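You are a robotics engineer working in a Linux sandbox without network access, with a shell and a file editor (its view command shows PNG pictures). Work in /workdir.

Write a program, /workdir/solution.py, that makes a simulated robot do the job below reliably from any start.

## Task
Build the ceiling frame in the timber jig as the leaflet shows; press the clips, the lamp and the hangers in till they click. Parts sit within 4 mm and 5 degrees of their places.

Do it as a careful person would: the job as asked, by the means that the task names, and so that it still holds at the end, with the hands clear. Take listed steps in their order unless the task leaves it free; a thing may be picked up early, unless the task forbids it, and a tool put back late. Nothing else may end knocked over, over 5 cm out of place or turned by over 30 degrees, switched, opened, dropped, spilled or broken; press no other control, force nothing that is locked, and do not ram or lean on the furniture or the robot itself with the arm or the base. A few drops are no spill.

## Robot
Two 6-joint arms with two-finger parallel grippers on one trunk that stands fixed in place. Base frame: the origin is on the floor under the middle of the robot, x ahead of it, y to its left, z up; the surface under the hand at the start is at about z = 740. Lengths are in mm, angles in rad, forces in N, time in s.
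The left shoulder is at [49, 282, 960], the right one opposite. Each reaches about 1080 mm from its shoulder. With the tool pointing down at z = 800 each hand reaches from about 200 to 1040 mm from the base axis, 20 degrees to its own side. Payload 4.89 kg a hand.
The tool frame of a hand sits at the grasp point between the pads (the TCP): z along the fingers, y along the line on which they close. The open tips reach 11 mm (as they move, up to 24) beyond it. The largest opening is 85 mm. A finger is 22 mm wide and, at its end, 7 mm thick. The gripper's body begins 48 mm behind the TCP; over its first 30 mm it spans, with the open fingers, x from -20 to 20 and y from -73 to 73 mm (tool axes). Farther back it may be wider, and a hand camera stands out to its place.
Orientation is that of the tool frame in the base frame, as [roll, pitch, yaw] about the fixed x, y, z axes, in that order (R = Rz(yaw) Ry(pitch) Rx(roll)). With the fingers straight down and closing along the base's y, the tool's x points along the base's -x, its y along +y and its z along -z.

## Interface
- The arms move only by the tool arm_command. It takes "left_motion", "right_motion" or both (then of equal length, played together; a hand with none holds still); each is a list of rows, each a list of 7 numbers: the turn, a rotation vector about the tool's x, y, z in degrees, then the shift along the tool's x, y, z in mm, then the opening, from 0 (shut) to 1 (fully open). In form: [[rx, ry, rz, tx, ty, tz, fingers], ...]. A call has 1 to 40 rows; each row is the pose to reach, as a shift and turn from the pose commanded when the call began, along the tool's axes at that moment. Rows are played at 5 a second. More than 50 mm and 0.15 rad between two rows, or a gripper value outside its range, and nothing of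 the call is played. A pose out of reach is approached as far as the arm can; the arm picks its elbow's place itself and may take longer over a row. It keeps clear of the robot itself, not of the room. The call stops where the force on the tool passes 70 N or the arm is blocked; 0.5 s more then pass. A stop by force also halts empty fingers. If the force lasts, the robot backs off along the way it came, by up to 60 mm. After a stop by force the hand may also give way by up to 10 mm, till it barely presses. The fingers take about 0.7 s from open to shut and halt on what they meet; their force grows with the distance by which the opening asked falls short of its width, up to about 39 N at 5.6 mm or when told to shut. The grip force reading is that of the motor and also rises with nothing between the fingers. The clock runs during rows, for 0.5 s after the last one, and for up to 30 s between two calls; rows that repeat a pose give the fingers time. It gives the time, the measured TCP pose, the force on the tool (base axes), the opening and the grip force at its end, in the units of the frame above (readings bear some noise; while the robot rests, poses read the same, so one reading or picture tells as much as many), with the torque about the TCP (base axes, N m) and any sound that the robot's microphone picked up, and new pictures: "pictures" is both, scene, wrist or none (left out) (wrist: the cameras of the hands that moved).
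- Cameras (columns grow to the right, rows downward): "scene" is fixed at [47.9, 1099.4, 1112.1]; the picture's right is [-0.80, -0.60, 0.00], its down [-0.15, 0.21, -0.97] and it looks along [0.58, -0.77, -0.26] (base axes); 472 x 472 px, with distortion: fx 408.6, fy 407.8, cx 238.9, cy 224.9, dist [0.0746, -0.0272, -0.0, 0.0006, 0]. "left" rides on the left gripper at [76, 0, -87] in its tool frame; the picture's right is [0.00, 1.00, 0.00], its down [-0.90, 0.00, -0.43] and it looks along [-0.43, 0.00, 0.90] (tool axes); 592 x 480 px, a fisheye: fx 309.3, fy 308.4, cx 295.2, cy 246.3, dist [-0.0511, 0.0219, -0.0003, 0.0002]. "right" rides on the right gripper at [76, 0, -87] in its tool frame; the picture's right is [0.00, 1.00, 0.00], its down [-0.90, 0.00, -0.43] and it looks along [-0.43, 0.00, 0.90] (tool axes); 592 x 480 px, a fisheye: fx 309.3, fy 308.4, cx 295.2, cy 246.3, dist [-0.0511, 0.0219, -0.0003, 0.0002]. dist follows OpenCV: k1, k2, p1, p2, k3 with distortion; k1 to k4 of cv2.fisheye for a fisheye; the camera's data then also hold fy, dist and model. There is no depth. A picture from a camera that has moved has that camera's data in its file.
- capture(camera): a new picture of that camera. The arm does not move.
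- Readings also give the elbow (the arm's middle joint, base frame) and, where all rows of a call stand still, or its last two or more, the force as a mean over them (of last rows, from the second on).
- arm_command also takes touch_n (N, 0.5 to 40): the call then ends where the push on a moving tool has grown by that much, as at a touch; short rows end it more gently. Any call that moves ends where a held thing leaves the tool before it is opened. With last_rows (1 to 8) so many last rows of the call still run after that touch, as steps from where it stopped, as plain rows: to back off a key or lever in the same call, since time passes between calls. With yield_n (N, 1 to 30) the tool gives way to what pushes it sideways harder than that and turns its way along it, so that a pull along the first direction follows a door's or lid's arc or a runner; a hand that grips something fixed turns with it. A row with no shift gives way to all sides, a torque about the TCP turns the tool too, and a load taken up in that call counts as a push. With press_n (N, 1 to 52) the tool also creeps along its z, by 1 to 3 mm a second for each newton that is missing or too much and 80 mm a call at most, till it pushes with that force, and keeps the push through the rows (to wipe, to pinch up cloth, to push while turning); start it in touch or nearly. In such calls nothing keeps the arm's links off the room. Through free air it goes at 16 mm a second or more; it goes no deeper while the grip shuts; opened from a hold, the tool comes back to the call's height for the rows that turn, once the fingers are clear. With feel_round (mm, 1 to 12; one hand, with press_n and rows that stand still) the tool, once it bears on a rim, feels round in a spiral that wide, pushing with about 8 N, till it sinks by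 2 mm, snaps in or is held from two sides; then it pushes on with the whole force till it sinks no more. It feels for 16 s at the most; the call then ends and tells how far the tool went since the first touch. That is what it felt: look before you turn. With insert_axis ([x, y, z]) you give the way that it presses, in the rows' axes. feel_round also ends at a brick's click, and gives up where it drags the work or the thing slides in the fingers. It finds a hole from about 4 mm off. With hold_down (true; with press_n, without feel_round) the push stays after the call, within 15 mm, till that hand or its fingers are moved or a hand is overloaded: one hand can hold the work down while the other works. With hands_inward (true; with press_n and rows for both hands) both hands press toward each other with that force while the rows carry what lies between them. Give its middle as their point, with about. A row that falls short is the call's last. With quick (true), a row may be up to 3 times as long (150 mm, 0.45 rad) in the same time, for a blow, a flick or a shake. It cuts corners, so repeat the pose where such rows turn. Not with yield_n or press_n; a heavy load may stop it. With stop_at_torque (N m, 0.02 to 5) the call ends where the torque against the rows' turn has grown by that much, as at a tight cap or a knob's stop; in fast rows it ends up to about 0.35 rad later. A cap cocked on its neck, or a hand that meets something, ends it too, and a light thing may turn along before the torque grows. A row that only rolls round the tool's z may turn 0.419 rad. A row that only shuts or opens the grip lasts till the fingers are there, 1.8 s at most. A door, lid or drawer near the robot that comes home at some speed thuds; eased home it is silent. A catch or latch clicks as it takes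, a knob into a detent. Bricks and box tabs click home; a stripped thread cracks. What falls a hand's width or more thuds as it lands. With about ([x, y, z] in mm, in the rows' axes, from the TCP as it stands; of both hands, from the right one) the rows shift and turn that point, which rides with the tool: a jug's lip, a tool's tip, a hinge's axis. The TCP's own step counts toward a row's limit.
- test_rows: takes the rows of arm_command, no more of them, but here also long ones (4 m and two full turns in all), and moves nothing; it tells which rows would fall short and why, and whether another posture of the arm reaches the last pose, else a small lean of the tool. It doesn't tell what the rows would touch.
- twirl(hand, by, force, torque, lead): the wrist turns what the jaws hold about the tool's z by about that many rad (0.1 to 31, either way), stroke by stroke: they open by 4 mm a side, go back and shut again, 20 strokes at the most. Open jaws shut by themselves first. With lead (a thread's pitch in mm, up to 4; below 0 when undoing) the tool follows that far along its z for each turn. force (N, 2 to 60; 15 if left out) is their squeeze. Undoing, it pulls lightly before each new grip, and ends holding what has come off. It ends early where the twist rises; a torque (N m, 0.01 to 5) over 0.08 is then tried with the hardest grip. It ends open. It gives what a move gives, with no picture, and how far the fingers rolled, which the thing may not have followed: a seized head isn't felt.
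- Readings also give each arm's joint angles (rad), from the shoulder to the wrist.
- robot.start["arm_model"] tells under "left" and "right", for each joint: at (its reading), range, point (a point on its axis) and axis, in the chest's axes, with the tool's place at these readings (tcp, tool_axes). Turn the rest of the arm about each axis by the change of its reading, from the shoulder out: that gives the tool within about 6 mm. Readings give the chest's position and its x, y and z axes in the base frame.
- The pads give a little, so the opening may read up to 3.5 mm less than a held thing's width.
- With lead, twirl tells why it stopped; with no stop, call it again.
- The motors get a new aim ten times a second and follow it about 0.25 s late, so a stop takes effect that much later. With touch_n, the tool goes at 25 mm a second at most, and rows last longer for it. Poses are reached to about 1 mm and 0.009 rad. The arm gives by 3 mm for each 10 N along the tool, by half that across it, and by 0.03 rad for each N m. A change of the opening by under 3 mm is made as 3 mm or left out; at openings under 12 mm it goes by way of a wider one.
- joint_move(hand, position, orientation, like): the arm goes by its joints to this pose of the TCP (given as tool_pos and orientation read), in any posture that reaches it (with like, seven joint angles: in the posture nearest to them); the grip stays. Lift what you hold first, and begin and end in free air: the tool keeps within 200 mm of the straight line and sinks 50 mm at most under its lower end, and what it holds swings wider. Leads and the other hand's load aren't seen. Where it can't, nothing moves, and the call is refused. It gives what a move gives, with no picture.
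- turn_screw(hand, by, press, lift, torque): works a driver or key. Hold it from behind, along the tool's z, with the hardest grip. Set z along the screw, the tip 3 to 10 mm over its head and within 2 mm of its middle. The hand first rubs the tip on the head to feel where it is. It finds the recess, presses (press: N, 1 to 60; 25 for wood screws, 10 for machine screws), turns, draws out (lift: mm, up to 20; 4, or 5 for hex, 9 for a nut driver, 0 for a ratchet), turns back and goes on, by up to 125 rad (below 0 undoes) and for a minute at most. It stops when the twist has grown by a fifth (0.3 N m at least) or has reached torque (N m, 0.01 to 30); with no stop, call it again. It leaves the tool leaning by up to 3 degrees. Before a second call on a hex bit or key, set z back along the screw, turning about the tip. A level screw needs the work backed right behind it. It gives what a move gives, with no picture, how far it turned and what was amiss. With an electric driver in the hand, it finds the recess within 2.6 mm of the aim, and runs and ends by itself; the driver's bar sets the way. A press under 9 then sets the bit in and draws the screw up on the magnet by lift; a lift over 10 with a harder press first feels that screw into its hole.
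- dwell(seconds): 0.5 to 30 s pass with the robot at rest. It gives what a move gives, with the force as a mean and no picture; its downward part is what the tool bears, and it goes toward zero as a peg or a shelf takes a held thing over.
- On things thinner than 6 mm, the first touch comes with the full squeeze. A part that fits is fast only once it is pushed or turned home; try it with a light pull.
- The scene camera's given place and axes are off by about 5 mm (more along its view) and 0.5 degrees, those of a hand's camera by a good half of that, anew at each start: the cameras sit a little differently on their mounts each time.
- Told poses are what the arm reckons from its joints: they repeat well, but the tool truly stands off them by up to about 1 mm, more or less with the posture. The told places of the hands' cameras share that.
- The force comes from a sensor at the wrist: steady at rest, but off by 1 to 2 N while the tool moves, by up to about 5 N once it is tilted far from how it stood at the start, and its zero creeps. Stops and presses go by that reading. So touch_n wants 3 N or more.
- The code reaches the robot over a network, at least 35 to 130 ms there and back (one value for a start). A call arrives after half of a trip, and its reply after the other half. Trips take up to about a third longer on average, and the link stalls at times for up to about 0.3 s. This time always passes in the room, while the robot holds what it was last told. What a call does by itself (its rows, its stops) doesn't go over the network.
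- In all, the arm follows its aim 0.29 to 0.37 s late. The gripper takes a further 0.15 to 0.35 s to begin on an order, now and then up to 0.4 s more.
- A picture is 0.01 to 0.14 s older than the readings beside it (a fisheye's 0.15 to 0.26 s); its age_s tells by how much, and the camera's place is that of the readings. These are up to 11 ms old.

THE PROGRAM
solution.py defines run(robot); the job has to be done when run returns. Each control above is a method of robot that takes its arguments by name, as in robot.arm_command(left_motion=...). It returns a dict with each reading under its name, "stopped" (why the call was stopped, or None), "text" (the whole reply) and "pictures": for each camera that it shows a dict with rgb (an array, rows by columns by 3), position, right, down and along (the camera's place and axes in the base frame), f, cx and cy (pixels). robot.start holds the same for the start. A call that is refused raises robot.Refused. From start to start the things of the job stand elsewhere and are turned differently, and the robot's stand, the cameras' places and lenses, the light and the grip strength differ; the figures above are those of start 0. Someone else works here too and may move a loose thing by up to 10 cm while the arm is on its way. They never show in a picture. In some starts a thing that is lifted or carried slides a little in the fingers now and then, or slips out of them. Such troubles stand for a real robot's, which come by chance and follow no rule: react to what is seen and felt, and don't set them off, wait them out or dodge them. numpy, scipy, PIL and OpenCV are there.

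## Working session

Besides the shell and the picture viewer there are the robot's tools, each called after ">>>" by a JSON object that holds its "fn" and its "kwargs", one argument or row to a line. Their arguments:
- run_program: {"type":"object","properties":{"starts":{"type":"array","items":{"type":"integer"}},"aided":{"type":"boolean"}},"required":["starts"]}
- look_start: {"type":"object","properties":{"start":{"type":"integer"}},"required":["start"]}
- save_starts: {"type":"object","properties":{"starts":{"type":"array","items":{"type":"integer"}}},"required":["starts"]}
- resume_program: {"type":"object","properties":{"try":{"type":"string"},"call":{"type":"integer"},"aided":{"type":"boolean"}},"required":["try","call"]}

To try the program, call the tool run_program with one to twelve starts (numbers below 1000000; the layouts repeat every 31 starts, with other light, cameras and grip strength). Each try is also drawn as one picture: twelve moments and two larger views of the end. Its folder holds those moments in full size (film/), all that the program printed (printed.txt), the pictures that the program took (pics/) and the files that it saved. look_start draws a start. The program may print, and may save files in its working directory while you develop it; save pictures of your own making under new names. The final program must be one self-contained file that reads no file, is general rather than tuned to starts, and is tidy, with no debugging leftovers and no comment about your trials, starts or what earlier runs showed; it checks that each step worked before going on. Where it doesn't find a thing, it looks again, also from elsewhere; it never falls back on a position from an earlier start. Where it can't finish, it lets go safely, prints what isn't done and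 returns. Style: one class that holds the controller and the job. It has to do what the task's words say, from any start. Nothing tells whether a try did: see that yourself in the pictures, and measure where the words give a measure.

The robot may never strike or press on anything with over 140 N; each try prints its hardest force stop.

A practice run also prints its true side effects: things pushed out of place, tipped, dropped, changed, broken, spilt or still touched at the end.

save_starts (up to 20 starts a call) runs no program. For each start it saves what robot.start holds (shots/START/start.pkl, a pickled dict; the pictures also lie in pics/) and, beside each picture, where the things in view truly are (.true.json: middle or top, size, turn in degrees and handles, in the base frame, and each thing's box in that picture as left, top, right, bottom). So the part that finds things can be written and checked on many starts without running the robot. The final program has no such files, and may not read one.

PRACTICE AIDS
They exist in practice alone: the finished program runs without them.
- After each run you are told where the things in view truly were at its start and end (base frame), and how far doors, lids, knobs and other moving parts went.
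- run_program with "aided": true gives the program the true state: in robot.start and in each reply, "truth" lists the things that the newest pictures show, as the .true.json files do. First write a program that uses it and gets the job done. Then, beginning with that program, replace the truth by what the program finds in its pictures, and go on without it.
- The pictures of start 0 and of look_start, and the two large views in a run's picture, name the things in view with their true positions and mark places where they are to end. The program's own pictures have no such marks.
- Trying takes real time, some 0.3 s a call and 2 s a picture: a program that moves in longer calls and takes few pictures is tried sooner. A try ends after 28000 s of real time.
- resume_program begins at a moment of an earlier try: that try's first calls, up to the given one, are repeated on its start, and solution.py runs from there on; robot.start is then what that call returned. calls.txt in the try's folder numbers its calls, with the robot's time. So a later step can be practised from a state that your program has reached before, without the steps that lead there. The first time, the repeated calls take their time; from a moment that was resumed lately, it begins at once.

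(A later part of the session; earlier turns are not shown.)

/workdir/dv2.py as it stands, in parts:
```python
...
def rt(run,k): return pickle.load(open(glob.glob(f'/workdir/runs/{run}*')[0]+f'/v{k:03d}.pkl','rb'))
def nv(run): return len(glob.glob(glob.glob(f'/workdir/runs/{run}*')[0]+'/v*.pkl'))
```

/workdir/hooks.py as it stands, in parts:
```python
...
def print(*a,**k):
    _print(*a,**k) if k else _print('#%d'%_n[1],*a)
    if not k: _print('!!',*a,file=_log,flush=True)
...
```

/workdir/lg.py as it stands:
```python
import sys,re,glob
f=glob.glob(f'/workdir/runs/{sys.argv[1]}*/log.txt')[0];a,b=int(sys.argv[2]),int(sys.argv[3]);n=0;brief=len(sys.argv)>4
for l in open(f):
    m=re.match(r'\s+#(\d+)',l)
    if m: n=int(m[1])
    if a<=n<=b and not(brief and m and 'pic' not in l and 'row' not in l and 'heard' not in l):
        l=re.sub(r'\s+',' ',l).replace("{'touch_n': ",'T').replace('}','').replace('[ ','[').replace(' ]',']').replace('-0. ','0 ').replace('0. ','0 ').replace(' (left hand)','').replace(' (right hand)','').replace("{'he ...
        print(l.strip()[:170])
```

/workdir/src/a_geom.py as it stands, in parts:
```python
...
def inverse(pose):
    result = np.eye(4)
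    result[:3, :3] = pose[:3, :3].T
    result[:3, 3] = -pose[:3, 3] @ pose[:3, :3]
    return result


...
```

View /workdir/v/a.png

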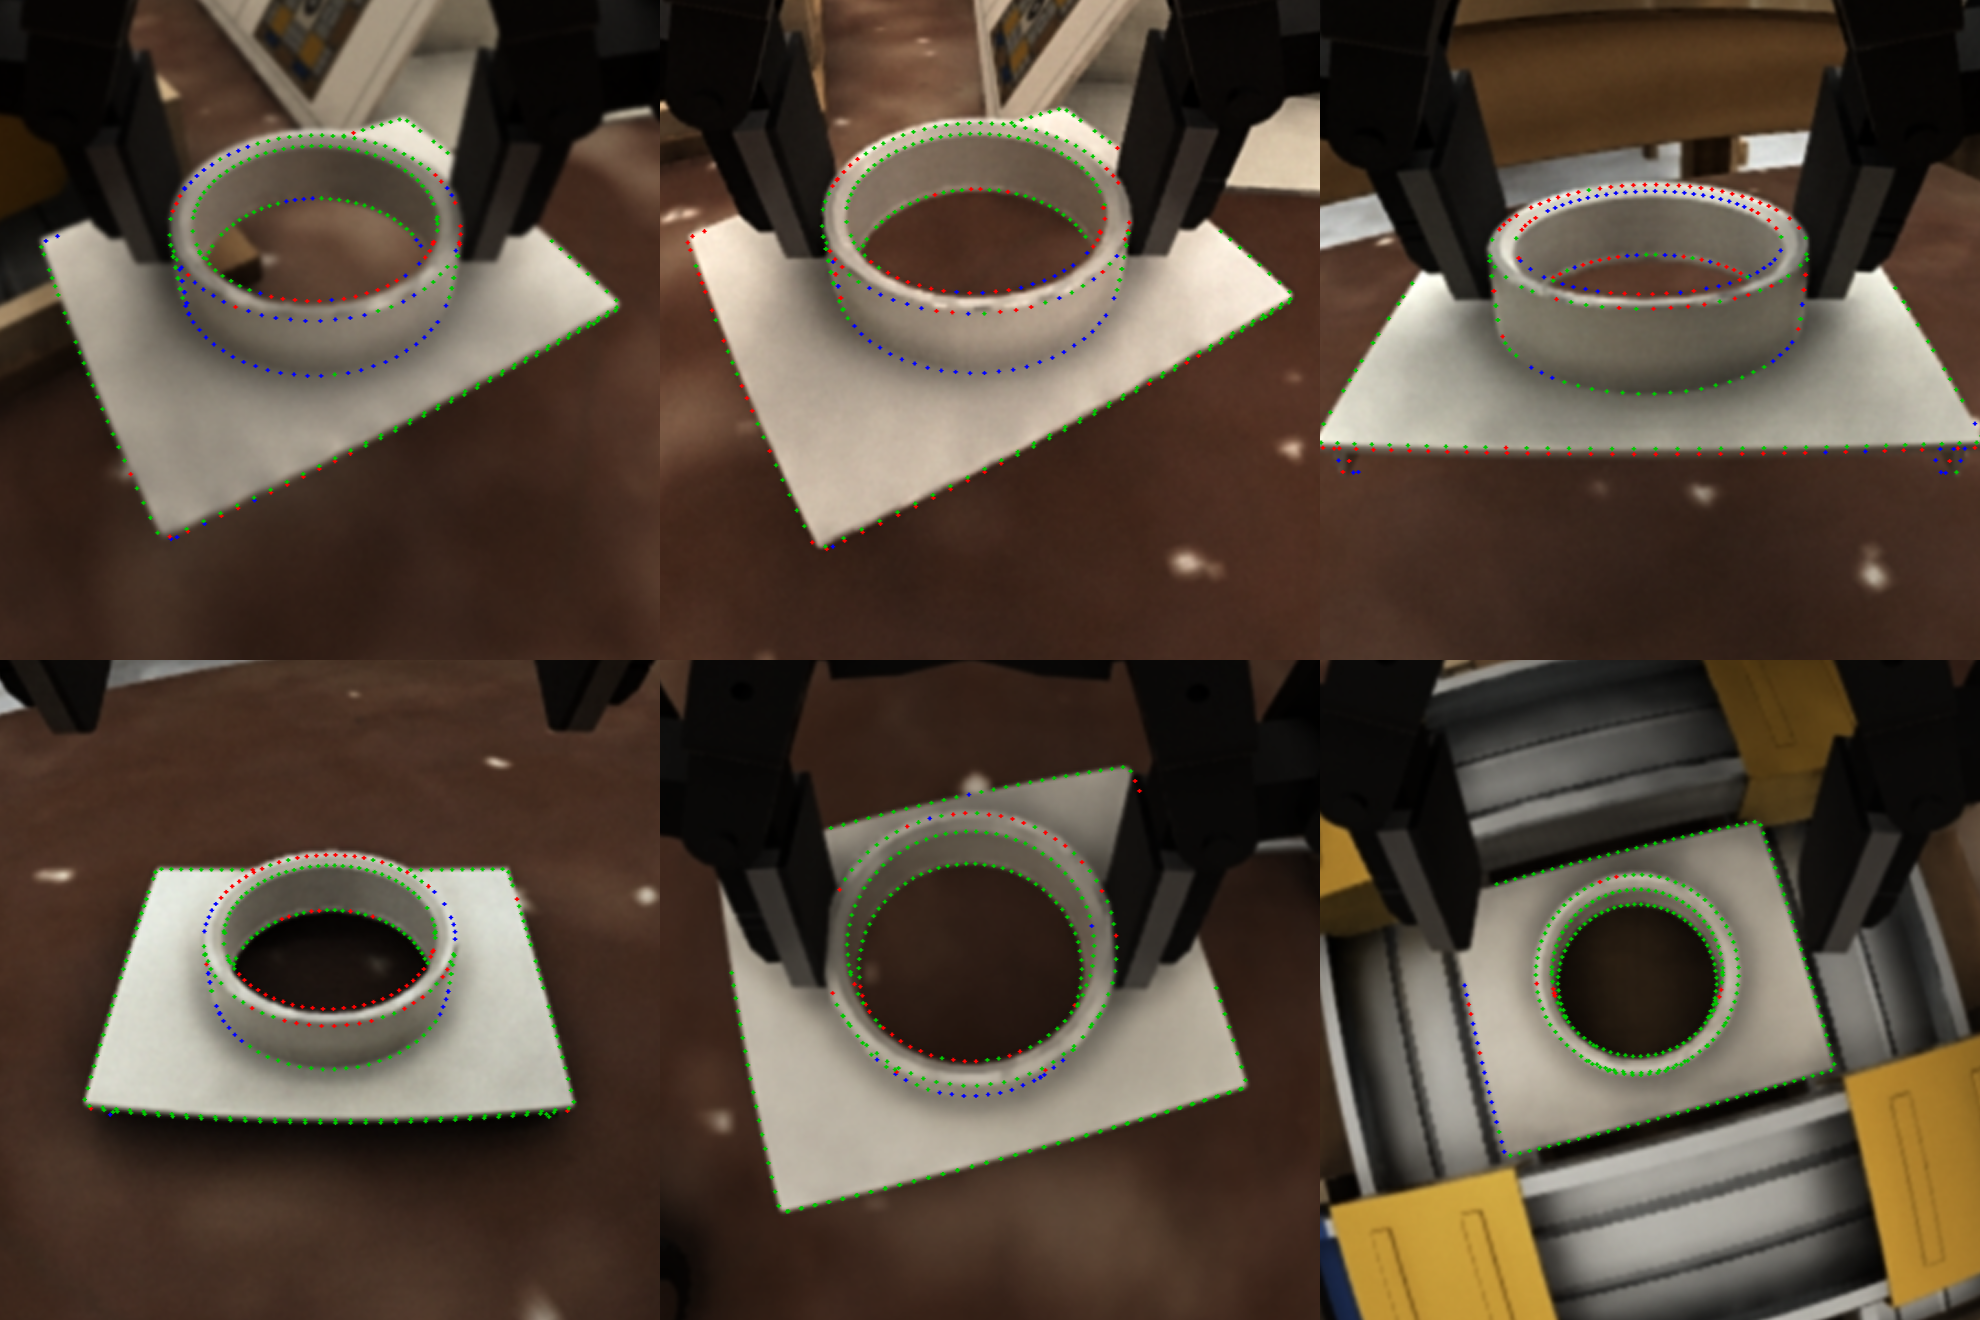

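```bash
cd /workdir; export OMP_NUM_THREADS=1 OPENBLAS_NUM_THREADS=1; cat > t37.py <<'E'
from dv2 import *
for run in ['008_start12','012_start3','013_start4','013_start8','013_start9','013_start10']:
  last=None
  for k in range(30,nv(run)):
    d=rt(run,k);h=d['state']['held']
    if h and d['state']['things'][h[0]][0]=='lamp bracket':
        y=inverse(h[1])[:3,1];print(run,k,'heading %.1f'%((np.degrees(np.arctan2(y[1],y[0]))-90)%180),'w',d['w'],'tilt %.0f'%np.degrees(np.arccos(-inverse(h[1])[2,2])))
E
python t37.py; python lg.py 013_start10 197 227 | grep -v "^fit lamp" | cut -c1-120
```

```text
008_start12 33 heading 165.0 w 53.9 tilt 0
012_start3 58 heading 165.2 w 54.0 tilt 0
012_start3 59 heading 165.1 w 54.0 tilt 1
013_start4 44 heading 0.0 w 55.9 tilt 30
013_start4 48 heading 150.0 w 55.9 tilt 15
013_start4 49 heading 150.0 w 55.9 tilt 15
013_start8 45 heading 165.0 w 54.0 tilt 15
013_start8 46 heading 165.0 w 54.0 tilt 15
013_start9 67 heading 150.0 w 55.9 tilt 15
013_start9 68 heading 149.9 w 55.9 tilt 15
013_start10 46 heading 0.0 w 56.0 tilt 30
013_start10 47 heading 179.9 w 56.0 tilt 30
013_start10 48 heading 179.9 w 56.0 tilt 30
013_start10 49 heading 179.8 w 56.0 tilt 29
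013_start10 50 heading 179.8 w 56.0 tilt 29
013_start10 51 heading 179.7 w 56.0 tilt 29
013_start10 52 heading 179.7 w 56.0 tilt 29
013_start10 53 heading 179.7 w 56.0 tilt 15
#197 t348 r 11 [1025.7 -271. 832.7] F [0.1 -0.3 0.5] w 79.6
#198 pic 45
#199 t350 r 1 [1025.7 -271.1 823.] F [0.8 0.3 1.3] w 79.6
#200 t352 r 5 T6 [1025.5 -271.6 776.7] F [0.2 -0.8 0.4] w 79.6
#201 t354 r 1 [1025.4 -271.5 776.8] F [0 -1.4 0.8] w 56.0
#202 t356 r 2 [1025.4 -271.6 826.4] F [0.9 -0.2 -0.7] w 56.0
#203 pic 46
HELD true [7.1 -0.3 22.9] mine [7.2 0.1 23.3] tilt 0 1 yaw 155.0 155
#204 t364 r 38 [794.9 -28. 870.7] F [-0.9 -1.8 0.1] w 56.0
#205 t366 r 5 [785.3 45.4 870.] F [-1.5 -2.2 0.4] w 56.0
#206 pic 47
HELD true [7.4 0.2 23.5] mine [8.2 -1.3 23.9] tilt 2 1 yaw -87.0 -90
fit jig [1.6 -1.5 0.8 0 0 -0.] e0.73 c0.58 sh0.29
#207 t368 r 1 [786.3 44.8 861.7] F [-1.2 -1.7 0.8] w 56.0
#208 t370 r 3 T6 [785.1 44.8 849.8] F [-0.9 -2.1 0.6] w 56.0
#209 t372 r 16 T6 [785.5 45.2 836.9] F [-0.5 -1.7 2.8] w 56.0 row 7: touch
* touch [-0.1 0.3 28.6]
#210 t373 r 12 T13 [785.6 45.1 836.9] F [-1.9 -2.5 2.4] w 56.0 row 4: touch
* touch [0 0.2 28.6]
#211 t375 r 5 [785.7 45.1 857.2] F [-0.9 -1.6 0.1] w 56.0
#212 t376 r 3 [784.4 46.1 870.3] F [-1. -1.6 0.3] w 56.0
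#213 pic 48
HELD true [7.7 0.3 23.6] mine [7.6 -1.6 23.3] tilt 0 1 yaw -87.0 -90
fit jig [1.5 -1.4 0.8 0 -0.1 -0.] e0.71 c0.57 sh0.39
#214 t379 r 2 [784.1 45.7 860.1] F [-1.3 -0.7 0.5] w 56.0
#215 t380 r 3 T6 [786.5 44.5 850.1] F [-1.1 -0.9 1.1] w 56.0
#216 t382 r 16 T6 [785.7 44.5 837.3] F [-1.5 -1.7 2.] w 56.0 row 7: touch
* touch [0.4 -0.7 29.9]
#217 t384 r 12 T13 [785.8 44.4 837.2] F [-1.9 -1.9 1.9] w 56.0 row 4: touch
* touch [0.5 -0.8 29.8]
#218 t385 r 4 [784.8 45.2 855.9] F [-1.5 -1.7 0.1] w 56.0
#219 t387 r 3 [783.8 46.6 869.7] F [-1.7 -1.8 0.7] w 56.0
#220 pic 49
HELD true [7.8 -0.2 23.8] mine [8.5 -1.7 23.7] tilt 1 1 yaw -87.0 -90
fit jig [1.7 -1.4 0.6 0 -0.1 -0.] e0.72 c0.60 sh0.40
#221 t389 r 1 [787.8 45.9 860.9] F [-0.9 -0.5 1.] w 56.0
#222 t390 r 3 T6 [787. 45.1 849.6] F [-1. -0.7 0.8] w 56.0
#223 t392 r 16 T6 [787.1 46. 836.8] F [-1.3 -1.2 1.5] w 56.0 row 8: touch
* touch [-0.3 0.4 28.8]
#224 t394 r 12 T13 [787.1 45.8 836.7] F [-1.1 -1.8 1.7] w 56.0 row 4: touch
* touch [-0.3 0.2 28.7]
#225 t396 r 5 [787.3 45.8 856.6] F [-0.9 -1.4 -0.7] w 56.0
#226 t397 r 3 [783.7 47.4 870.9] F [-0.9 -2. 0.5] w 56.0
#227 pic 50
HELD true [7.6 -0.4 23.1] mine [8.6 -1.7 23.5] tilt 0 0 yaw -87.0 -89
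fit jig [1.8 -1.6 0.7 0 -0.1 -0.] e0.73 c0.60 sh0.39
```

```bash
cd /workdir; cat dims2.py | cut -c1-250
```

```text
from dv2 import *
import dims as D
def longc(d):
    t,w,h=d['t'],d['w'],d['h'];xs=(-d['L'],d['L'])
    return dict(steel=[box(xs,(-w,w),(0,t))]+mirrored(box(xs,(w-t,w),(t,h-t)),'y')+mirrored(box(xs,(w-d['lip'],w),(h-t,h)),'y'))
def jig(d): return dict(wood=D.jig(d)['wood'])
def hanger(d):
    a=d['a']
    foot=prism('x',(-d['fa'],d['fa']),[(s*y,z) for s in(1,-1) for y,z in((d['f0'],0),(d['f1'],d['fz']),(d['f1'],d['z0']))])
    ring=apply(shift(0,0,d['ez'])@turn('x',90),barrel([(d['eo'],-1),(d['eo'],1)],14))
    return dict(black=[foot],steel=[box((-a,a),(-d['pw'],d['pw']),(d['z0'],d['z1'])),box((-a,a),(-d['b'],d['b']),(d['z2'],d['z3']))]+mirrored(box((-a,a),(d['g'],d['b']),(d['z1'],d['z2'])),'y')+[barrel([(d['rr'],d['z3']),(d['rr'],d['ez']-d['eo'])],14)
        green=[box((-d['ga'],d['ga']),(-d['g'],d['g']),(d['z1'],d['z2']))])
M={'jig':[jig,dict(board=12.3,low=26,high=52.6,ch=3,cz=6,bx=136.2,by=156.2,p=31,o=41,le=141,leo=153,be=121,beo=133,ls=124,bs=104,br=4.6,bz=13,box=124,boy=140)],
 'long channel':[longc,dict(t=.8,w=30,h=27,lip=5.8,L=140)],'blue-ended channel':[D.blue,dict(t=.8,w=30,h=27,lip=5.8,e=20,L=120)],
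 'cross clip':[D.clip,dict(a=32.9,b=26.8,h=40,t=.9,s=11.2,b2=23,s2=5.5,b3=18.3)],
 'lamp bracket':[D.bracket,dict(a=40,b=50,z0=10,z1=11.5,la=36,lb0=47.5,lb=49.5,ri=23.4,ro=27.3,h=26)],
 'spot lamp':[D.lamp,dict(r0=19.2,r=22.6,z0=3.5,z1=35.5,rf=26.3,z2=39.5,rb=21.8,h=69)],
 'ceiling hanger':[hanger,dict(a=16,fa=16,f0=19.2,f1=23.3,fz=7,z0=14,z1=16.5,pw=28,b=16.1,g=14.6,z2=50.8,z3=52.8,ga=15.9,rr=2,ez=110.7,eo=9.5)]}
def load(run,ks):
    V=[rv(run,k) for k in ks];cams=V[-1].state['cams'];objs={};obs=[]
    final=V[-1].things
    for v in V:
        v.camera=cams[v.hand];v.own=np.zeros(6);v.base=v.told.copy();T=v.things or V[8].things;v.objs=[]
        for i,t in enumerate(T):
            if t.kind is LEAFLET: continue
            if t is v.held: key=(i,'held',id(v))
            elif t.place is not None or t.kind is JIG: key=(i,'seat')
            elif t.kind is LAMP: key=(i,id(v))
            else: key=(i,round(t.pose[0,3]/25),round(t.pose[1,3]/25))
            if key not in objs:
                o=objs[key]=Record(kind=t.kind,pose=t.pose.copy(),key=key,dof=np.array([1,1,1,1,1,1.]) if (key[1] in('held','seat') and t.kind is not JIG) or t.kind is LAMP else np.array([1,1,1e-5,1e-5,1e-5,1]))
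                if key[1]=='seat' and t.kind is not JIG: o.pose=V[8].things[0].pose@t.place
                elif key[1]=='held': fit([o],[v],[],(5,1,5,1,6,1),v.tool)
                elif t.kind is not JIG: fit([o],best_views(o,[v]+([] if t.kind is LAMP else V[:8])),[],(4,4,0,0,0,8))
            v.objs.append(objs[key])
    return V,cams,list(objs.values())
def adjust(sets,wins=(3,2.5,2,1.8,1.5,1.5),free=True):
    names=[(n,k) for n in M for k in M[n][1]];d0={n:dict(M[n][1]) for n in M}
    for w in wins:
        J={}
        for n,(b,d) in M.items():
            body=KINDS[n].body=shape(3.5,**b(d));a,c,wt=D.bary(body);C=body.corners;J[n]=[cKDTree(body.points),{}]
            for k in d:
                dC=(D.edgepts(b,{**d,k:d[k]+.01})-C)/.01;J[n][1][k]=dC[a]*(1-wt)+dC[c]*wt
        cams=[c for s in sets for c in s[1].values()];V=[v for s in sets for v in s[0]];O=[o for s in sets for o in s[2]]
        ix={id(x):len(names)+6*i for i,x in enumerate(cams+V+O)};N=len(names)+6*len(ix)
        prior=np.r_[np.full(len(names),.5 if free else 1e-5),np.tile([3,3,3,.4,.4,.4],len(cams)),np.tile([.3,.3,.3,.04,.04,.04],len(V)),np.concatenate([o.dof*2 for o in O])]
        pull=np.r_[[d0[n][k]-M[n][1][k] for n,k in names],-np.concatenate([c.mount for c in cams]),-np.concatenate([v.own for v in V]),np.zeros(6*len(O))]
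        blocks=[]
        for v in V:
            for o in v.objs:
                e=edges(o,v,v.objs)
                if not e or np.linalg.norm(e.points-eye(v)[:3,3],axis=1).mean()>420: continue
                m,g=matches(e,w);i=J[o.kind.name][0].query(apply(inverse(o.pose),e.points))[1];gl=e.gain@o.pose[:3,:3]
                ks=list(M[o.kind.name][1]);sc=-slopes(e,eye(v))
                A=np.c_[np.array([(J[o.kind.name][1][k][i]*gl).sum(1) for k in ks]).T,sc,sc,slopes(e,shift(*centre(o)))]
                cols=np.r_[[names.index((o.kind.name,k)) for k in ks],ix[id(v.camera)]+np.arange(6),ix[id(v)]+np.arange(6),ix[id(o)]+np.arange(6)]
                blocks.append((A[g],m[g],cols))
        x=np.zeros(N)
        for wd in (1,.6,.4,.4):
            H=np.diag(prior**-2.);r=pull*prior**-2.
            for A,m,c in blocks:
                W=A.T/(1+((m-A@x[c])/wd)**2)*.5;H[np.ix_(c,c)]+=W@A;r[c]+=W@m
            x=np.linalg.solve(H,r)
        print(w,'med',np.median(np.abs(np.concatenate([m-A@x[c] for A,m,c in blocks]))))
        for (n,k),s in zip(names,x): M[n][1][k]+=s
        for n,k,lo in (('long channel','t',.5),('blue-ended channel','t',.5),('cross clip','t',.5)): M[n][1][k]=max(M[n][1][k],lo)
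        for c in cams: c.mount=c.mount+x[ix[id(c)]:][:6]
        for v in V: v.own=v.own+x[ix[id(v)]:][:6];v.told=v.base@nudge(v.own)
        for o in O: move([o],shift(*centre(o)),x[ix[id(o)]:][:6])
    for n in M: print(n,{k:round(float(a),1) for k,a in M[n][1].items()})
if __name__=='__main__':
    S=load('008',range(48));print({h:c.mount for h,c in S[1].items()});adjust([S]);print({h:c.mount for h,c in S[1].items()})
    J=S[2][0].pose;print(as_nudge(J))
    for o in S[2]:
        if o.key[1]=='seat': print(o.kind.name,apply(inverse(J),o.pose[:3,3]),o.pose[:3,2]*57)
    print('own',np.std([v.own for v in S[0]],axis=0))
    for v in S[0]:
        for o in v.objs:
            if o.key[1]=='held': print(o.kind.name,(inverse(v.tool)@o.pose)[:3,3],(inverse(v.tool)@v.held.pose)[:3,3])
```

```bash
cd /workdir && ls && wc -l src/*.py && cat src/a_geom.py src/b_arm.py
```

```text
__pycache__
b_arm_dev.py
base.py
cal0.pkl
crop.py
dims.pkl
dims.py
dims2.py
dv.py
dv2.py
e1.py
ed.py
exp.py
exp1.py
geo.py
held.py
hooks.py
lg.py
mk.py
mont.py
o1
o2
old_geom.py
pics
runs
sh.py
shots
sm.py
solution.py
src
start0
summ.py
summ.txt
t1.py
t10.py
t11.py
t12.py
t13.py
t14.py
t15.py
t16.py
t17.py
t18.py
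t19.py
t2.py
t20.py
t21.py
t22.py
t23.py
t24.py
t25.py
t26.py
t27.py
t28.py
t29.py
t3.py
t30.py
t31.py
t32.py
t33.py
t34.py
t35.py
t36.py
t37.py
t4.py
t5.py
t6.py
t7.py
t8.py
t9.py
v
  126 src/a_geom.py
   51 src/b_arm.py
  168 src/c_parts.py
  409 src/d_vision.py
  204 src/e_plan.py
  349 src/f_job.py
 1307 total
import functools
import itertools
from types import SimpleNamespace as Record

import cv2
import numpy as np
from scipy import ndimage
from scipy.spatial import ConvexHull, cKDTree
from scipy.spatial.transform import Rotation

UP = np.array([0.0, 0.0, 1.0])


# ---------------------------------------------------------------- poses (4 x 4 matrices, mm and degrees)

def shift(x=0.0, y=0.0, z=0.0):
    pose = np.eye(4)
    pose[:3, 3] = x, y, z
    return pose


def turn(axis, degrees):
    pose = np.eye(4)
    i, j = {"x": (1, 2), "y": (2, 0), "z": (0, 1)}[axis]
    c, s = np.cos(np.radians(degrees)), np.sin(np.radians(degrees))
    pose[i, i], pose[i, j], pose[j, i], pose[j, j] = c, -s, s, c
    return pose


def nudge(vector):
    """The pose of a shift and a rotation vector, given as six numbers."""
    pose = shift(*vector[:3])
    pose[:3, :3] = Rotation.from_rotvec(np.array(vector[3:], float), degrees=True).as_matrix()
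    return pose


def as_nudge(pose):
    return np.r_[pose[:3, 3], Rotation.from_matrix(pose[:3, :3]).as_rotvec(degrees=True)]


def inverse(pose):
    result = np.eye(4)
    result[:3, :3] = pose[:3, :3].T
    result[:3, 3] = -pose[:3, 3] @ pose[:3, :3]
    return result


def apply(pose, points):
    return np.asarray(points, float) @ pose[:3, :3].T + pose[:3, 3]


def unit(vectors):
    return vectors / (np.linalg.norm(vectors, axis=-1, keepdims=True) + 1e-12)


def apart(a, b):
    """Distance and angle between two poses."""
    step = as_nudge(inverse(a) @ b)
    return np.linalg.norm(step[:3]), np.linalg.norm(step[3:])


# ---------------------------------------------------------------- shapes made of convex pieces

def box(xs, ys, zs):
    return np.array(list(itertools.product(xs, ys, zs)), float)


def prism(axis, span, outline):
    """A convex outline drawn out along x, y or z."""
    return np.array([np.insert(np.array(p, float), "xyz".index(axis), s) for p in outline for s in span])


def barrel(rings, sides=20):
    """A body of revolution about z through (radius, height) rings."""
    angles = np.arange(sides) * 2 * np.pi / sides
    return np.array([(r * np.cos(a), r * np.sin(a), z) for r, z in rings for a in angles])


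def hoop(inner, outer, zs, sides=20):
    """The convex segments of a ring about z."""
    angles = np.arange(sides + 1) * 2 * np.pi / sides
    return [np.array([(r * np.cos(a), r * np.sin(a), z) for r in (inner, outer) for a in angles[k:k + 2] for z in zs])
            for k in range(sides)]


def mirrored(corners, axes):
    signs = itertools.product(*[(1, -1) if a in axes else (1,) for a in "xyz"])
    return [corners * s for s in signs]


def shape(spacing=4.0, **pieces):
    """Face planes and edge samples of convex pieces, which are listed under their colours."""
    planes, colours, firsts, edges, corners = [], [], [], [], []
    for colour, solids in pieces.items():
        for solid in solids:
            hull = ConvexHull(solid)
            faces = np.unique(hull.equations.round(6) + 0.0, axis=0)
            firsts.append(len(planes))
            planes.extend(faces)
            colours.extend([colour] * len(faces))
            corners.append(solid)
            on_face = np.abs(solid @ faces[:, :3].T + faces[:, 3]) < 1e-3
            for i, j in np.argwhere(np.triu(on_face.T.astype(int) @ on_face, 1) >= 2):
                a, b = solid[on_face[:, i] & on_face[:, j]][[0, -1]]
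                length = np.linalg.norm(b - a)
                if length > 2.5:
                    count = int(np.ceil(length / spacing))
                    edges.extend(np.r_[a + (b - a) * (k + 0.5) / count, (b - a) / length, faces[i, :3], faces[j, :3]]
                                 for k in range(count))
    edges = np.array(edges)
    return Record(planes=np.array(planes), colours=np.array(colours), firsts=np.array(firsts), pieces=corners,
                  owners=np.searchsorted(firsts, range(len(planes)), "right") - 1, corners=np.vstack(corners),
                  points=edges[:, :3], along=edges[:, 3:6], sides=(edges[:, 6:9], edges[:, 9:]))


def cast(body, origins, rays):
    """How far each ray runs till it meets the shape (inf if never), and the face that it meets."""
    normals = body.planes[:, :3].astype(np.float32)
    slope = rays.astype(np.float32) @ normals.T
    slope[slope == 0] = 1e-9
    reach = -(np.float32(origins) @ normals.T + np.float32(body.planes[:, 3])) / slope
    entries = np.where(slope < 0, reach, -np.inf)
    enter = np.maximum.reduceat(entries, body.firsts, axis=1)
    leave = np.minimum.reduceat(np.where(slope > 0, reach, np.inf), body.firsts, axis=1)
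    depths = np.where((enter < leave) & (enter > 0), enter, np.inf)
    return depths.min(axis=1), np.where(body.owners == depths.argmin(axis=1)[:, None], entries, -np.inf).argmax(axis=1)


# ---------------------------------------------------------------- the arms

HANDS = ("left", "right")
DOWN = turn("y", 180)
MIRROR = np.diag([1.0, -1.0, 1.0, 1.0])
SHOULDER = np.array([60.0, 420.0, 960.0])
UPPER_ARM, FOREARM, SIDE_STEP, WRIST, TOOL = 425.0, 392.0, 134.0, 100.0, 242.0
JOINT_LOW = np.array([-2.9, -1.55, 0.16, -1.08, 0.35, -2.95])
JOINT_HIGH = np.array([2.9, 1.9, 2.55, 4.7, 2.8, 2.95])
FULL_OPENING = 85.0


def posture(hand, poses):
    """Joint angles, whether they are allowed, and the arm's skeleton for tool poses. The right arm mirrors the left."""
    poses = np.reshape(poses, (-1, 4, 4))
    if hand == "right":
        poses = MIRROR @ poses @ MIRROR
    tool_x, tool_z = poses[:, :3, 0], poses[:, :3, 2]
    wrist = poses[:, :3, 3] - TOOL * tool_z - SHOULDER
    heading = np.arctan2(wrist[:, 1], wrist[:, 0]) + np.arcsin(np.minimum(SIDE_STEP / np.hypot(*wrist[:, :2].T), 1))
    ahead = np.stack([np.cos(heading), np.sin(heading), 0 * heading], axis=1)
    aside = np.cross(UP, ahead)
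    pitch = np.arctan2(-(tool_z * ahead).sum(1), -tool_z[:, 2])
    link = np.cos(pitch)[:, None] * ahead - np.sin(pitch)[:, None] * UP
    knuckle = wrist - WRIST * link
    out, up = (knuckle * ahead).sum(1), knuckle[:, 2]
    bend = np.arccos(np.clip((out ** 2 + up ** 2 - UPPER_ARM ** 2 - FOREARM ** 2) / (2 * UPPER_ARM * FOREARM), -1, 1))
    lean = np.arctan2(out, up) - np.arctan2(FOREARM * np.sin(bend), UPPER_ARM + FOREARM * np.cos(bend))
    swing = np.arccos(np.clip(-(tool_z * aside).sum(1), -1, 1))
    roll = np.arctan2((tool_x * np.cross(tool_z, link)).sum(1), -(tool_x * link).sum(1))
    joints = np.stack([-heading, lean, bend, lean + bend - pitch, swing, roll], axis=1)
    elbow = UPPER_ARM * (np.sin(lean)[:, None] * ahead + np.cos(lean)[:, None] * UP)
    forearm_end = knuckle + 127 * aside
    skeleton = [wrist, (wrist + knuckle) / 2, knuckle, knuckle + 63 * aside, forearm_end]
    skeleton += [forearm_end + (elbow - forearm_end) * s for s in np.linspace(1 / 6, 1, 6)]
    skeleton = (np.stack(skeleton, axis=1) + SHOULDER) * (1, 1 if hand == "left" else -1, 1)
    return joints, ((joints > JOINT_LOW) & (joints < JOINT_HIGH)).all(axis=1), skeleton


def tool_axes(hand, joints):
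    """The tool's orientation at these joint angles."""
    heading, lean, bend, wrist, swing, roll = np.degrees(joints)
    pose = (turn("z", -heading) @ turn("y", lean + bend - wrist) @ turn("x", swing - 90) @ DOWN @ turn("z", -roll))
    return pose if hand == "left" else MIRROR @ pose @ MIRROR


def tip_reach(opening):
    """How far the fingertips stand beyond the TCP."""
    return np.sqrt(57.5 ** 2 - (opening / 2 - 5.7) ** 2) - 33.0
```

```bash
cd /workdir && cat src/c_parts.py
```

```text
# ---------------------------------------------------------------- the gripper and the things of the job

TABLE = 740.0
LENS = np.array([76.0, 0.0, -87.0])  # the hand's camera in the tool frame
BITE = 9.0  # a grasp's point lies this far behind the fingertips
AS_BUILT, UPSIDE_DOWN, ON_SIDE, ON_END = np.eye(4), turn("x", 180), turn("x", 90), turn("y", 90)


def gripper_pieces(opening):
    half, tip = opening / 2, tip_reach(opening)
    finger = [box((-11, 11), (half, half + 7.5), (tip - 37.5, tip)),
              prism("x", (-13.5, 13.5), [(half + 7, tip - 12), (half + 11, tip - 14), (half + 31, tip - 49),
                                         (half + 28, tip - 57), (half + 2, tip - 50), (half + 2, tip - 38)]),
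              prism("x", (-19.5, 19.5), [(half + 1, tip - 42), (half + 9, tip - 38), (half + 14, tip - 46),
                                         (20, -83), (6, -77)]),
              prism("x", (-19.5, 19.5), [(half + 32, tip - 51), (half + 17, tip - 51), (25, -95), (71, -95)])]
    return [piece for part in finger for piece in mirrored(part, "y")] + [box((-20, 20), (-30, 30), (-130, -55))]


@functools.cache
def hand_balls(opening):
    """Centres and radii of balls that cover the hand with its camera."""
    pieces = gripper_pieces(opening)
    points = np.vstack([shape(7, black=pieces[:4]).points, shape(16, black=pieces[4:]).points, *pieces])
    points = np.vstack([points, np.unique((points * (0, 1, 1)).round(1), axis=0)])
    wrist = [(0, 0, z, 43) for z in range(-112, -243, -26)]
    return np.vstack([np.c_[points, np.zeros(len(points))], wrist, [(-48, 0, -110, 26), (48, 0, -115, 24)],
                      [(82, y, -99, 23) for y in (-12, 12)]])


def distances(sort, points):
    """A lower bound of the distance from points in its frame to the bulk of a thing; negative inside."""
    planes = np.float32(sort.bulk.planes)
    heights = np.float32(points) @ planes[:, :3].T + planes[:, 3]
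    return np.maximum.reduceat(heights, sort.bulk.firsts, axis=-1).min(axis=-1)


def kind(name, body, bulk, rests, count=1, yaws=(0, 360), berth=0.0, twins=2, doubt=0):
    """A sort of thing. Rests: the ways in which it can lie, the usual one first. Berth: room that is left round it.

    Twins: how many turns about z leave it the same. Doubt: how far a first guess may be off along its length.
    """
    middle = (body.corners.min(axis=0) + body.corners.max(axis=0)) / 2
    rests = [rest @ shift(*-middle) for rest in rests]
    return Record(name=name, body=body, bulk=shape(10, black=bulk), middle=middle, count=count, berth=berth,
                  doubt=doubt, grasps=[],
                  rests=[shift(z=TABLE - apply(rest, body.corners)[:, 2].min()) @ rest for rest in rests],
                  twins=np.array([turn("z", 360 * k / twins) for k in range(twins)]), yaws=np.arange(*yaws, 7.5),
                  radius=np.linalg.norm(body.corners - middle, axis=1).max())


def add_grasps(sort, width, headings, points, cost=0.0):
    """Grasps at these points that close along y turned by each heading, from all round that line."""
    hand = hand_balls(round(width + 2))
    for point, heading, tilt in itertools.product(points, headings, range(0, 360, 15)):
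        pose = (shift(*point[:3]) @ turn("z", heading) @ turn("y", tilt) @ DOWN @ shift(z=BITE - tip_reach(width)))
        if (distances(sort, apply(pose, hand[:, :3])) - hand[:, 3]).min() > 0.4:
            sort.grasps.append(Record(pose=pose, width=width, cost=cost + point[3]))


@functools.cache
def gripper_kind(opening):
    pieces = gripper_pieces(opening)
    return kind("gripper", shape(50, black=pieces), pieces, [])


def fingertips_kind():
    """The outline that the fully open fingertips show to the hand's camera."""
    near = [(11, y, z) for y, z in ((43.1, -27.3), (48.4, -27.3), (43, 5), (47.9, 5))]
    far = [(-11, y, z) for y, z in ((42.1, -27.3), (48.4, -27.3), (42.3, 10.6), (47.9, 10.6))]
    pieces = mirrored(np.array(near + far) + (0.25, 0, 0), "y")
    return kind("fingertips", shape(1.5, black=pieces), pieces, [])


def jig_kind():
    wood = [box((-136.3, 136.3), (-156.5, 156.5), (0, 11.7))]
    for across, along, middle, end, top in (("x", "y", 70, 141, 25), ("y", "x", 75, 121, 52)):
        def wall(face, back):
            return [(face, 11.7), (face, top - 6), (face + np.sign(back - face) * 3, top), (back, top), (back, 11.7)]
        wood += mirrored(prism(across, (middle - 41, middle + 41), wall(end, end + 12)), "xy")
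        for side in (1, -1):
            wood += mirrored(prism(along, (end - 17, end), wall(middle + side * 31, middle + side * 41)), "xy")
    return kind("jig", shape(5, wood=wood), wood, [AS_BUILT], yaws=(-90, 90))


def leaflet_kind():
    body = shape(12, paper=[prism("x", (-210, 210), [(-96, 0), (-93, 0), (30, 264), (27, 265)])],
                 unseen=[box((-210, 210), (-93, 96), (0, 2)), prism("x", (-120, 120), [(-91, 2), (96, 2), (30, 260)])])
    return kind("leaflet", body, [body.corners], [AS_BUILT], yaws=(-135, -44), berth=8.0, doubt=242)


def channel_kind(name, half, paint):
    def length(*xs):
        return ([box(xs, (-29.6, 29.6), (0, 0.6))] + mirrored(box(xs, (29, 29.6), (0.6, 26.4)), "y")
                + mirrored(box(xs, (24, 29.6), (26.4, 27)), "y"))
    ends = length(-half, paint - half) + length(half - paint, half) if paint else []
    sort = kind(name, shape(4.5, steel=length(paint - half, half - paint), blue=ends),
                [box((-half, half), (-30, 30), (0, 27))], [AS_BUILT, UPSIDE_DOWN, ON_SIDE], 2, doubt=22)
    add_grasps(sort, 60, (0, 180), [(x, 0, z, (x / 50) ** 2 + (z - 14) / 8)
                                    for x in (-70, -40, -20, 0, 20, 40, 70) for z in (14, 18)])
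    for grasp in sort.grasps:  # a hold is better if an end, or the paint's edge, shows in the hand's camera
        x, _, z = (apply(inverse(grasp.pose), [(half - paint, 0, 0), (paint - half, 0, 0)]) - LENS).T
        grasp.cost += 0 if (np.abs(np.degrees(np.arctan2(x, z)) + 19) < 35).any() else 4
    return sort


def clip_kind():
    leg = prism("x", (32, 32.7), [(side * y, z) for side in (1, -1) for y, z in ((23, 11.1), (23, 5.3), (18.6, 0))])
    body = shape(3, yellow=[box((-32.7, 32.7), (-27, 27), (39, 39.7))] + mirrored(leg, "x")
                 + mirrored(box((32, 32.7), (-27, 27), (11.1, 39)), "x"))
    sort = kind("cross clip", body, [box((-33.1, 33.1), (-27, 27), (0, 40))],
                [AS_BUILT, UPSIDE_DOWN, ON_SIDE, ON_END], 4)
    add_grasps(sort, 66.2, (90, 270), [(0, 0, 27, 0), (0, 0, 31, 0.4), (0, 15, 27, 2.5), (0, -15, 27, 2.5)])
    add_grasps(sort, 54, (0, 180), [(x, 0, 32, 9) for x in (-26, 0, 26)])
    return sort


def bracket_kind():
    body = shape(3, white=[box((-40.2, 40.2), (-50, 50), (10, 11))] + hoop(23.3, 27.7, (11, 25.5), 24)
                 + mirrored(box((-36, 36), (47.5, 49.5), (0, 10)), "y"))
    sort = kind("lamp bracket", body, [box((-40, 40), (-50, 50), (0, 12)), barrel([(27, 12), (27, 26)], 12)],
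                [AS_BUILT, UPSIDE_DOWN])
    add_grasps(sort, 54.4, range(0, 360, 15), [(0, 0, 23.5, 0), (0, 0, 27.5, 1)])
    return sort


def lamp_kind():
    can = [(19.4, 0), (22.8, 3.3), (22.8, 35.6)]
    flange, fins = [(26.7, 35.6), (26.7, 39.6)], [(21.5, 39.6), (21.5, 69.3)]
    body = shape(3, steel=[barrel(can, 24)], black=[barrel(flange, 24), barrel(fins, 24)],
                 unseen=[barrel([(12, 69.2), (12, 69.7)], 24)])
    sort = kind("spot lamp", body, [barrel(rings, 12) for rings in (can[::2], flange, fins)],
                [turn("y", 83), turn("y", 99), AS_BUILT, UPSIDE_DOWN], twins=24)
    add_grasps(sort, 44, range(0, 360, 30), [(0, 0, 56, 0)])
    return sort


def hanger_kind():
    foot = prism("x", (-16, 16), [(side * y, z) for side in (1, -1) for y, z in ((19.2, 0), (23, 7.2), (23, 14))])
    plate = box((-16, 16), (-28, 28), (14, 16.2))
    cage = mirrored(box((-15, 15), (14.6, 16.1), (16.2, 50.4)), "y") + [box((-15, 15), (-16.1, 16.1), (50.4, 52.6))]
    ring = apply(shift(z=110.6) @ turn("x", 90), barrel([(9.4, -1.3), (9.4, 1.3)], 14))
    body = shape(3, black=[foot], green=[box((-14.7, 14.7), (-14.6, 14.6), (16.2, 50.4))],
                 unseen=[plate, barrel([(2, 52.6), (2, 101.5)], 14), ring] + cage)
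    bulk = [np.vstack([foot, plate]), box((-15, 15), (-16, 16), (16.2, 53)), box((-4, 4), (-4, 4), (53, 102)),
            box((-10, 10), (-4, 4), (101, 121))]
    sort = kind("ceiling hanger", body, bulk, [ON_END, AS_BUILT, turn("x", 104), turn("x", 72)], 2)
    add_grasps(sort, 32, (0, 180), [(0, 0, 35, 0), (4, 0, 35, 0.2), (-4, 0, 35, 0.2), (4, 0, 42, 1), (-4, 0, 42, 1)])
    add_grasps(sort, 30, (90, 270), [(0, 0, 35, 0.5), (0, 0, 42, 1)])
    return sort


JIG, LEAFLET, CLIP, BRACKET = jig_kind(), leaflet_kind(), clip_kind(), bracket_kind()
LONG, BLUE = channel_kind("long channel", 140.5, 0), channel_kind("blue-ended channel", 120.5, 20.3)
LAMP, HANGER, FINGERTIPS = lamp_kind(), hanger_kind(), fingertips_kind()
SORTS = (JIG, LEAFLET, BLUE, LONG, CLIP, BRACKET, HANGER, LAMP)  # the most distinct first
ACROSS = turn("z", 90)

# The leaflet's steps: each part's places in the jig, how far it sinks in, and whether it clicks home.
STEPS = [Record(kind=LONG, places=[shift(x, 0, 12) @ ACROSS for x in (70, -70)], entry=14, clicks=False),
         Record(kind=BLUE, places=[shift(0, y, 39) for y in (75, -75)], entry=14, clicks=False),
         Record(kind=CLIP, places=[shift(x, y, 27.8) @ ACROSS for x in (70, -70) for y in (75, -75)],
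                entry=39, clicks=True),
         Record(kind=BRACKET, places=[shift(z=29.8) @ ACROSS], entry=39, clicks=False),
         Record(kind=LAMP, places=[shift(z=20)], entry=48, clicks=True),
         Record(kind=HANGER, places=[shift(0, y, 52.3) for y in (75, -75)], entry=16, clicks=True)]
```

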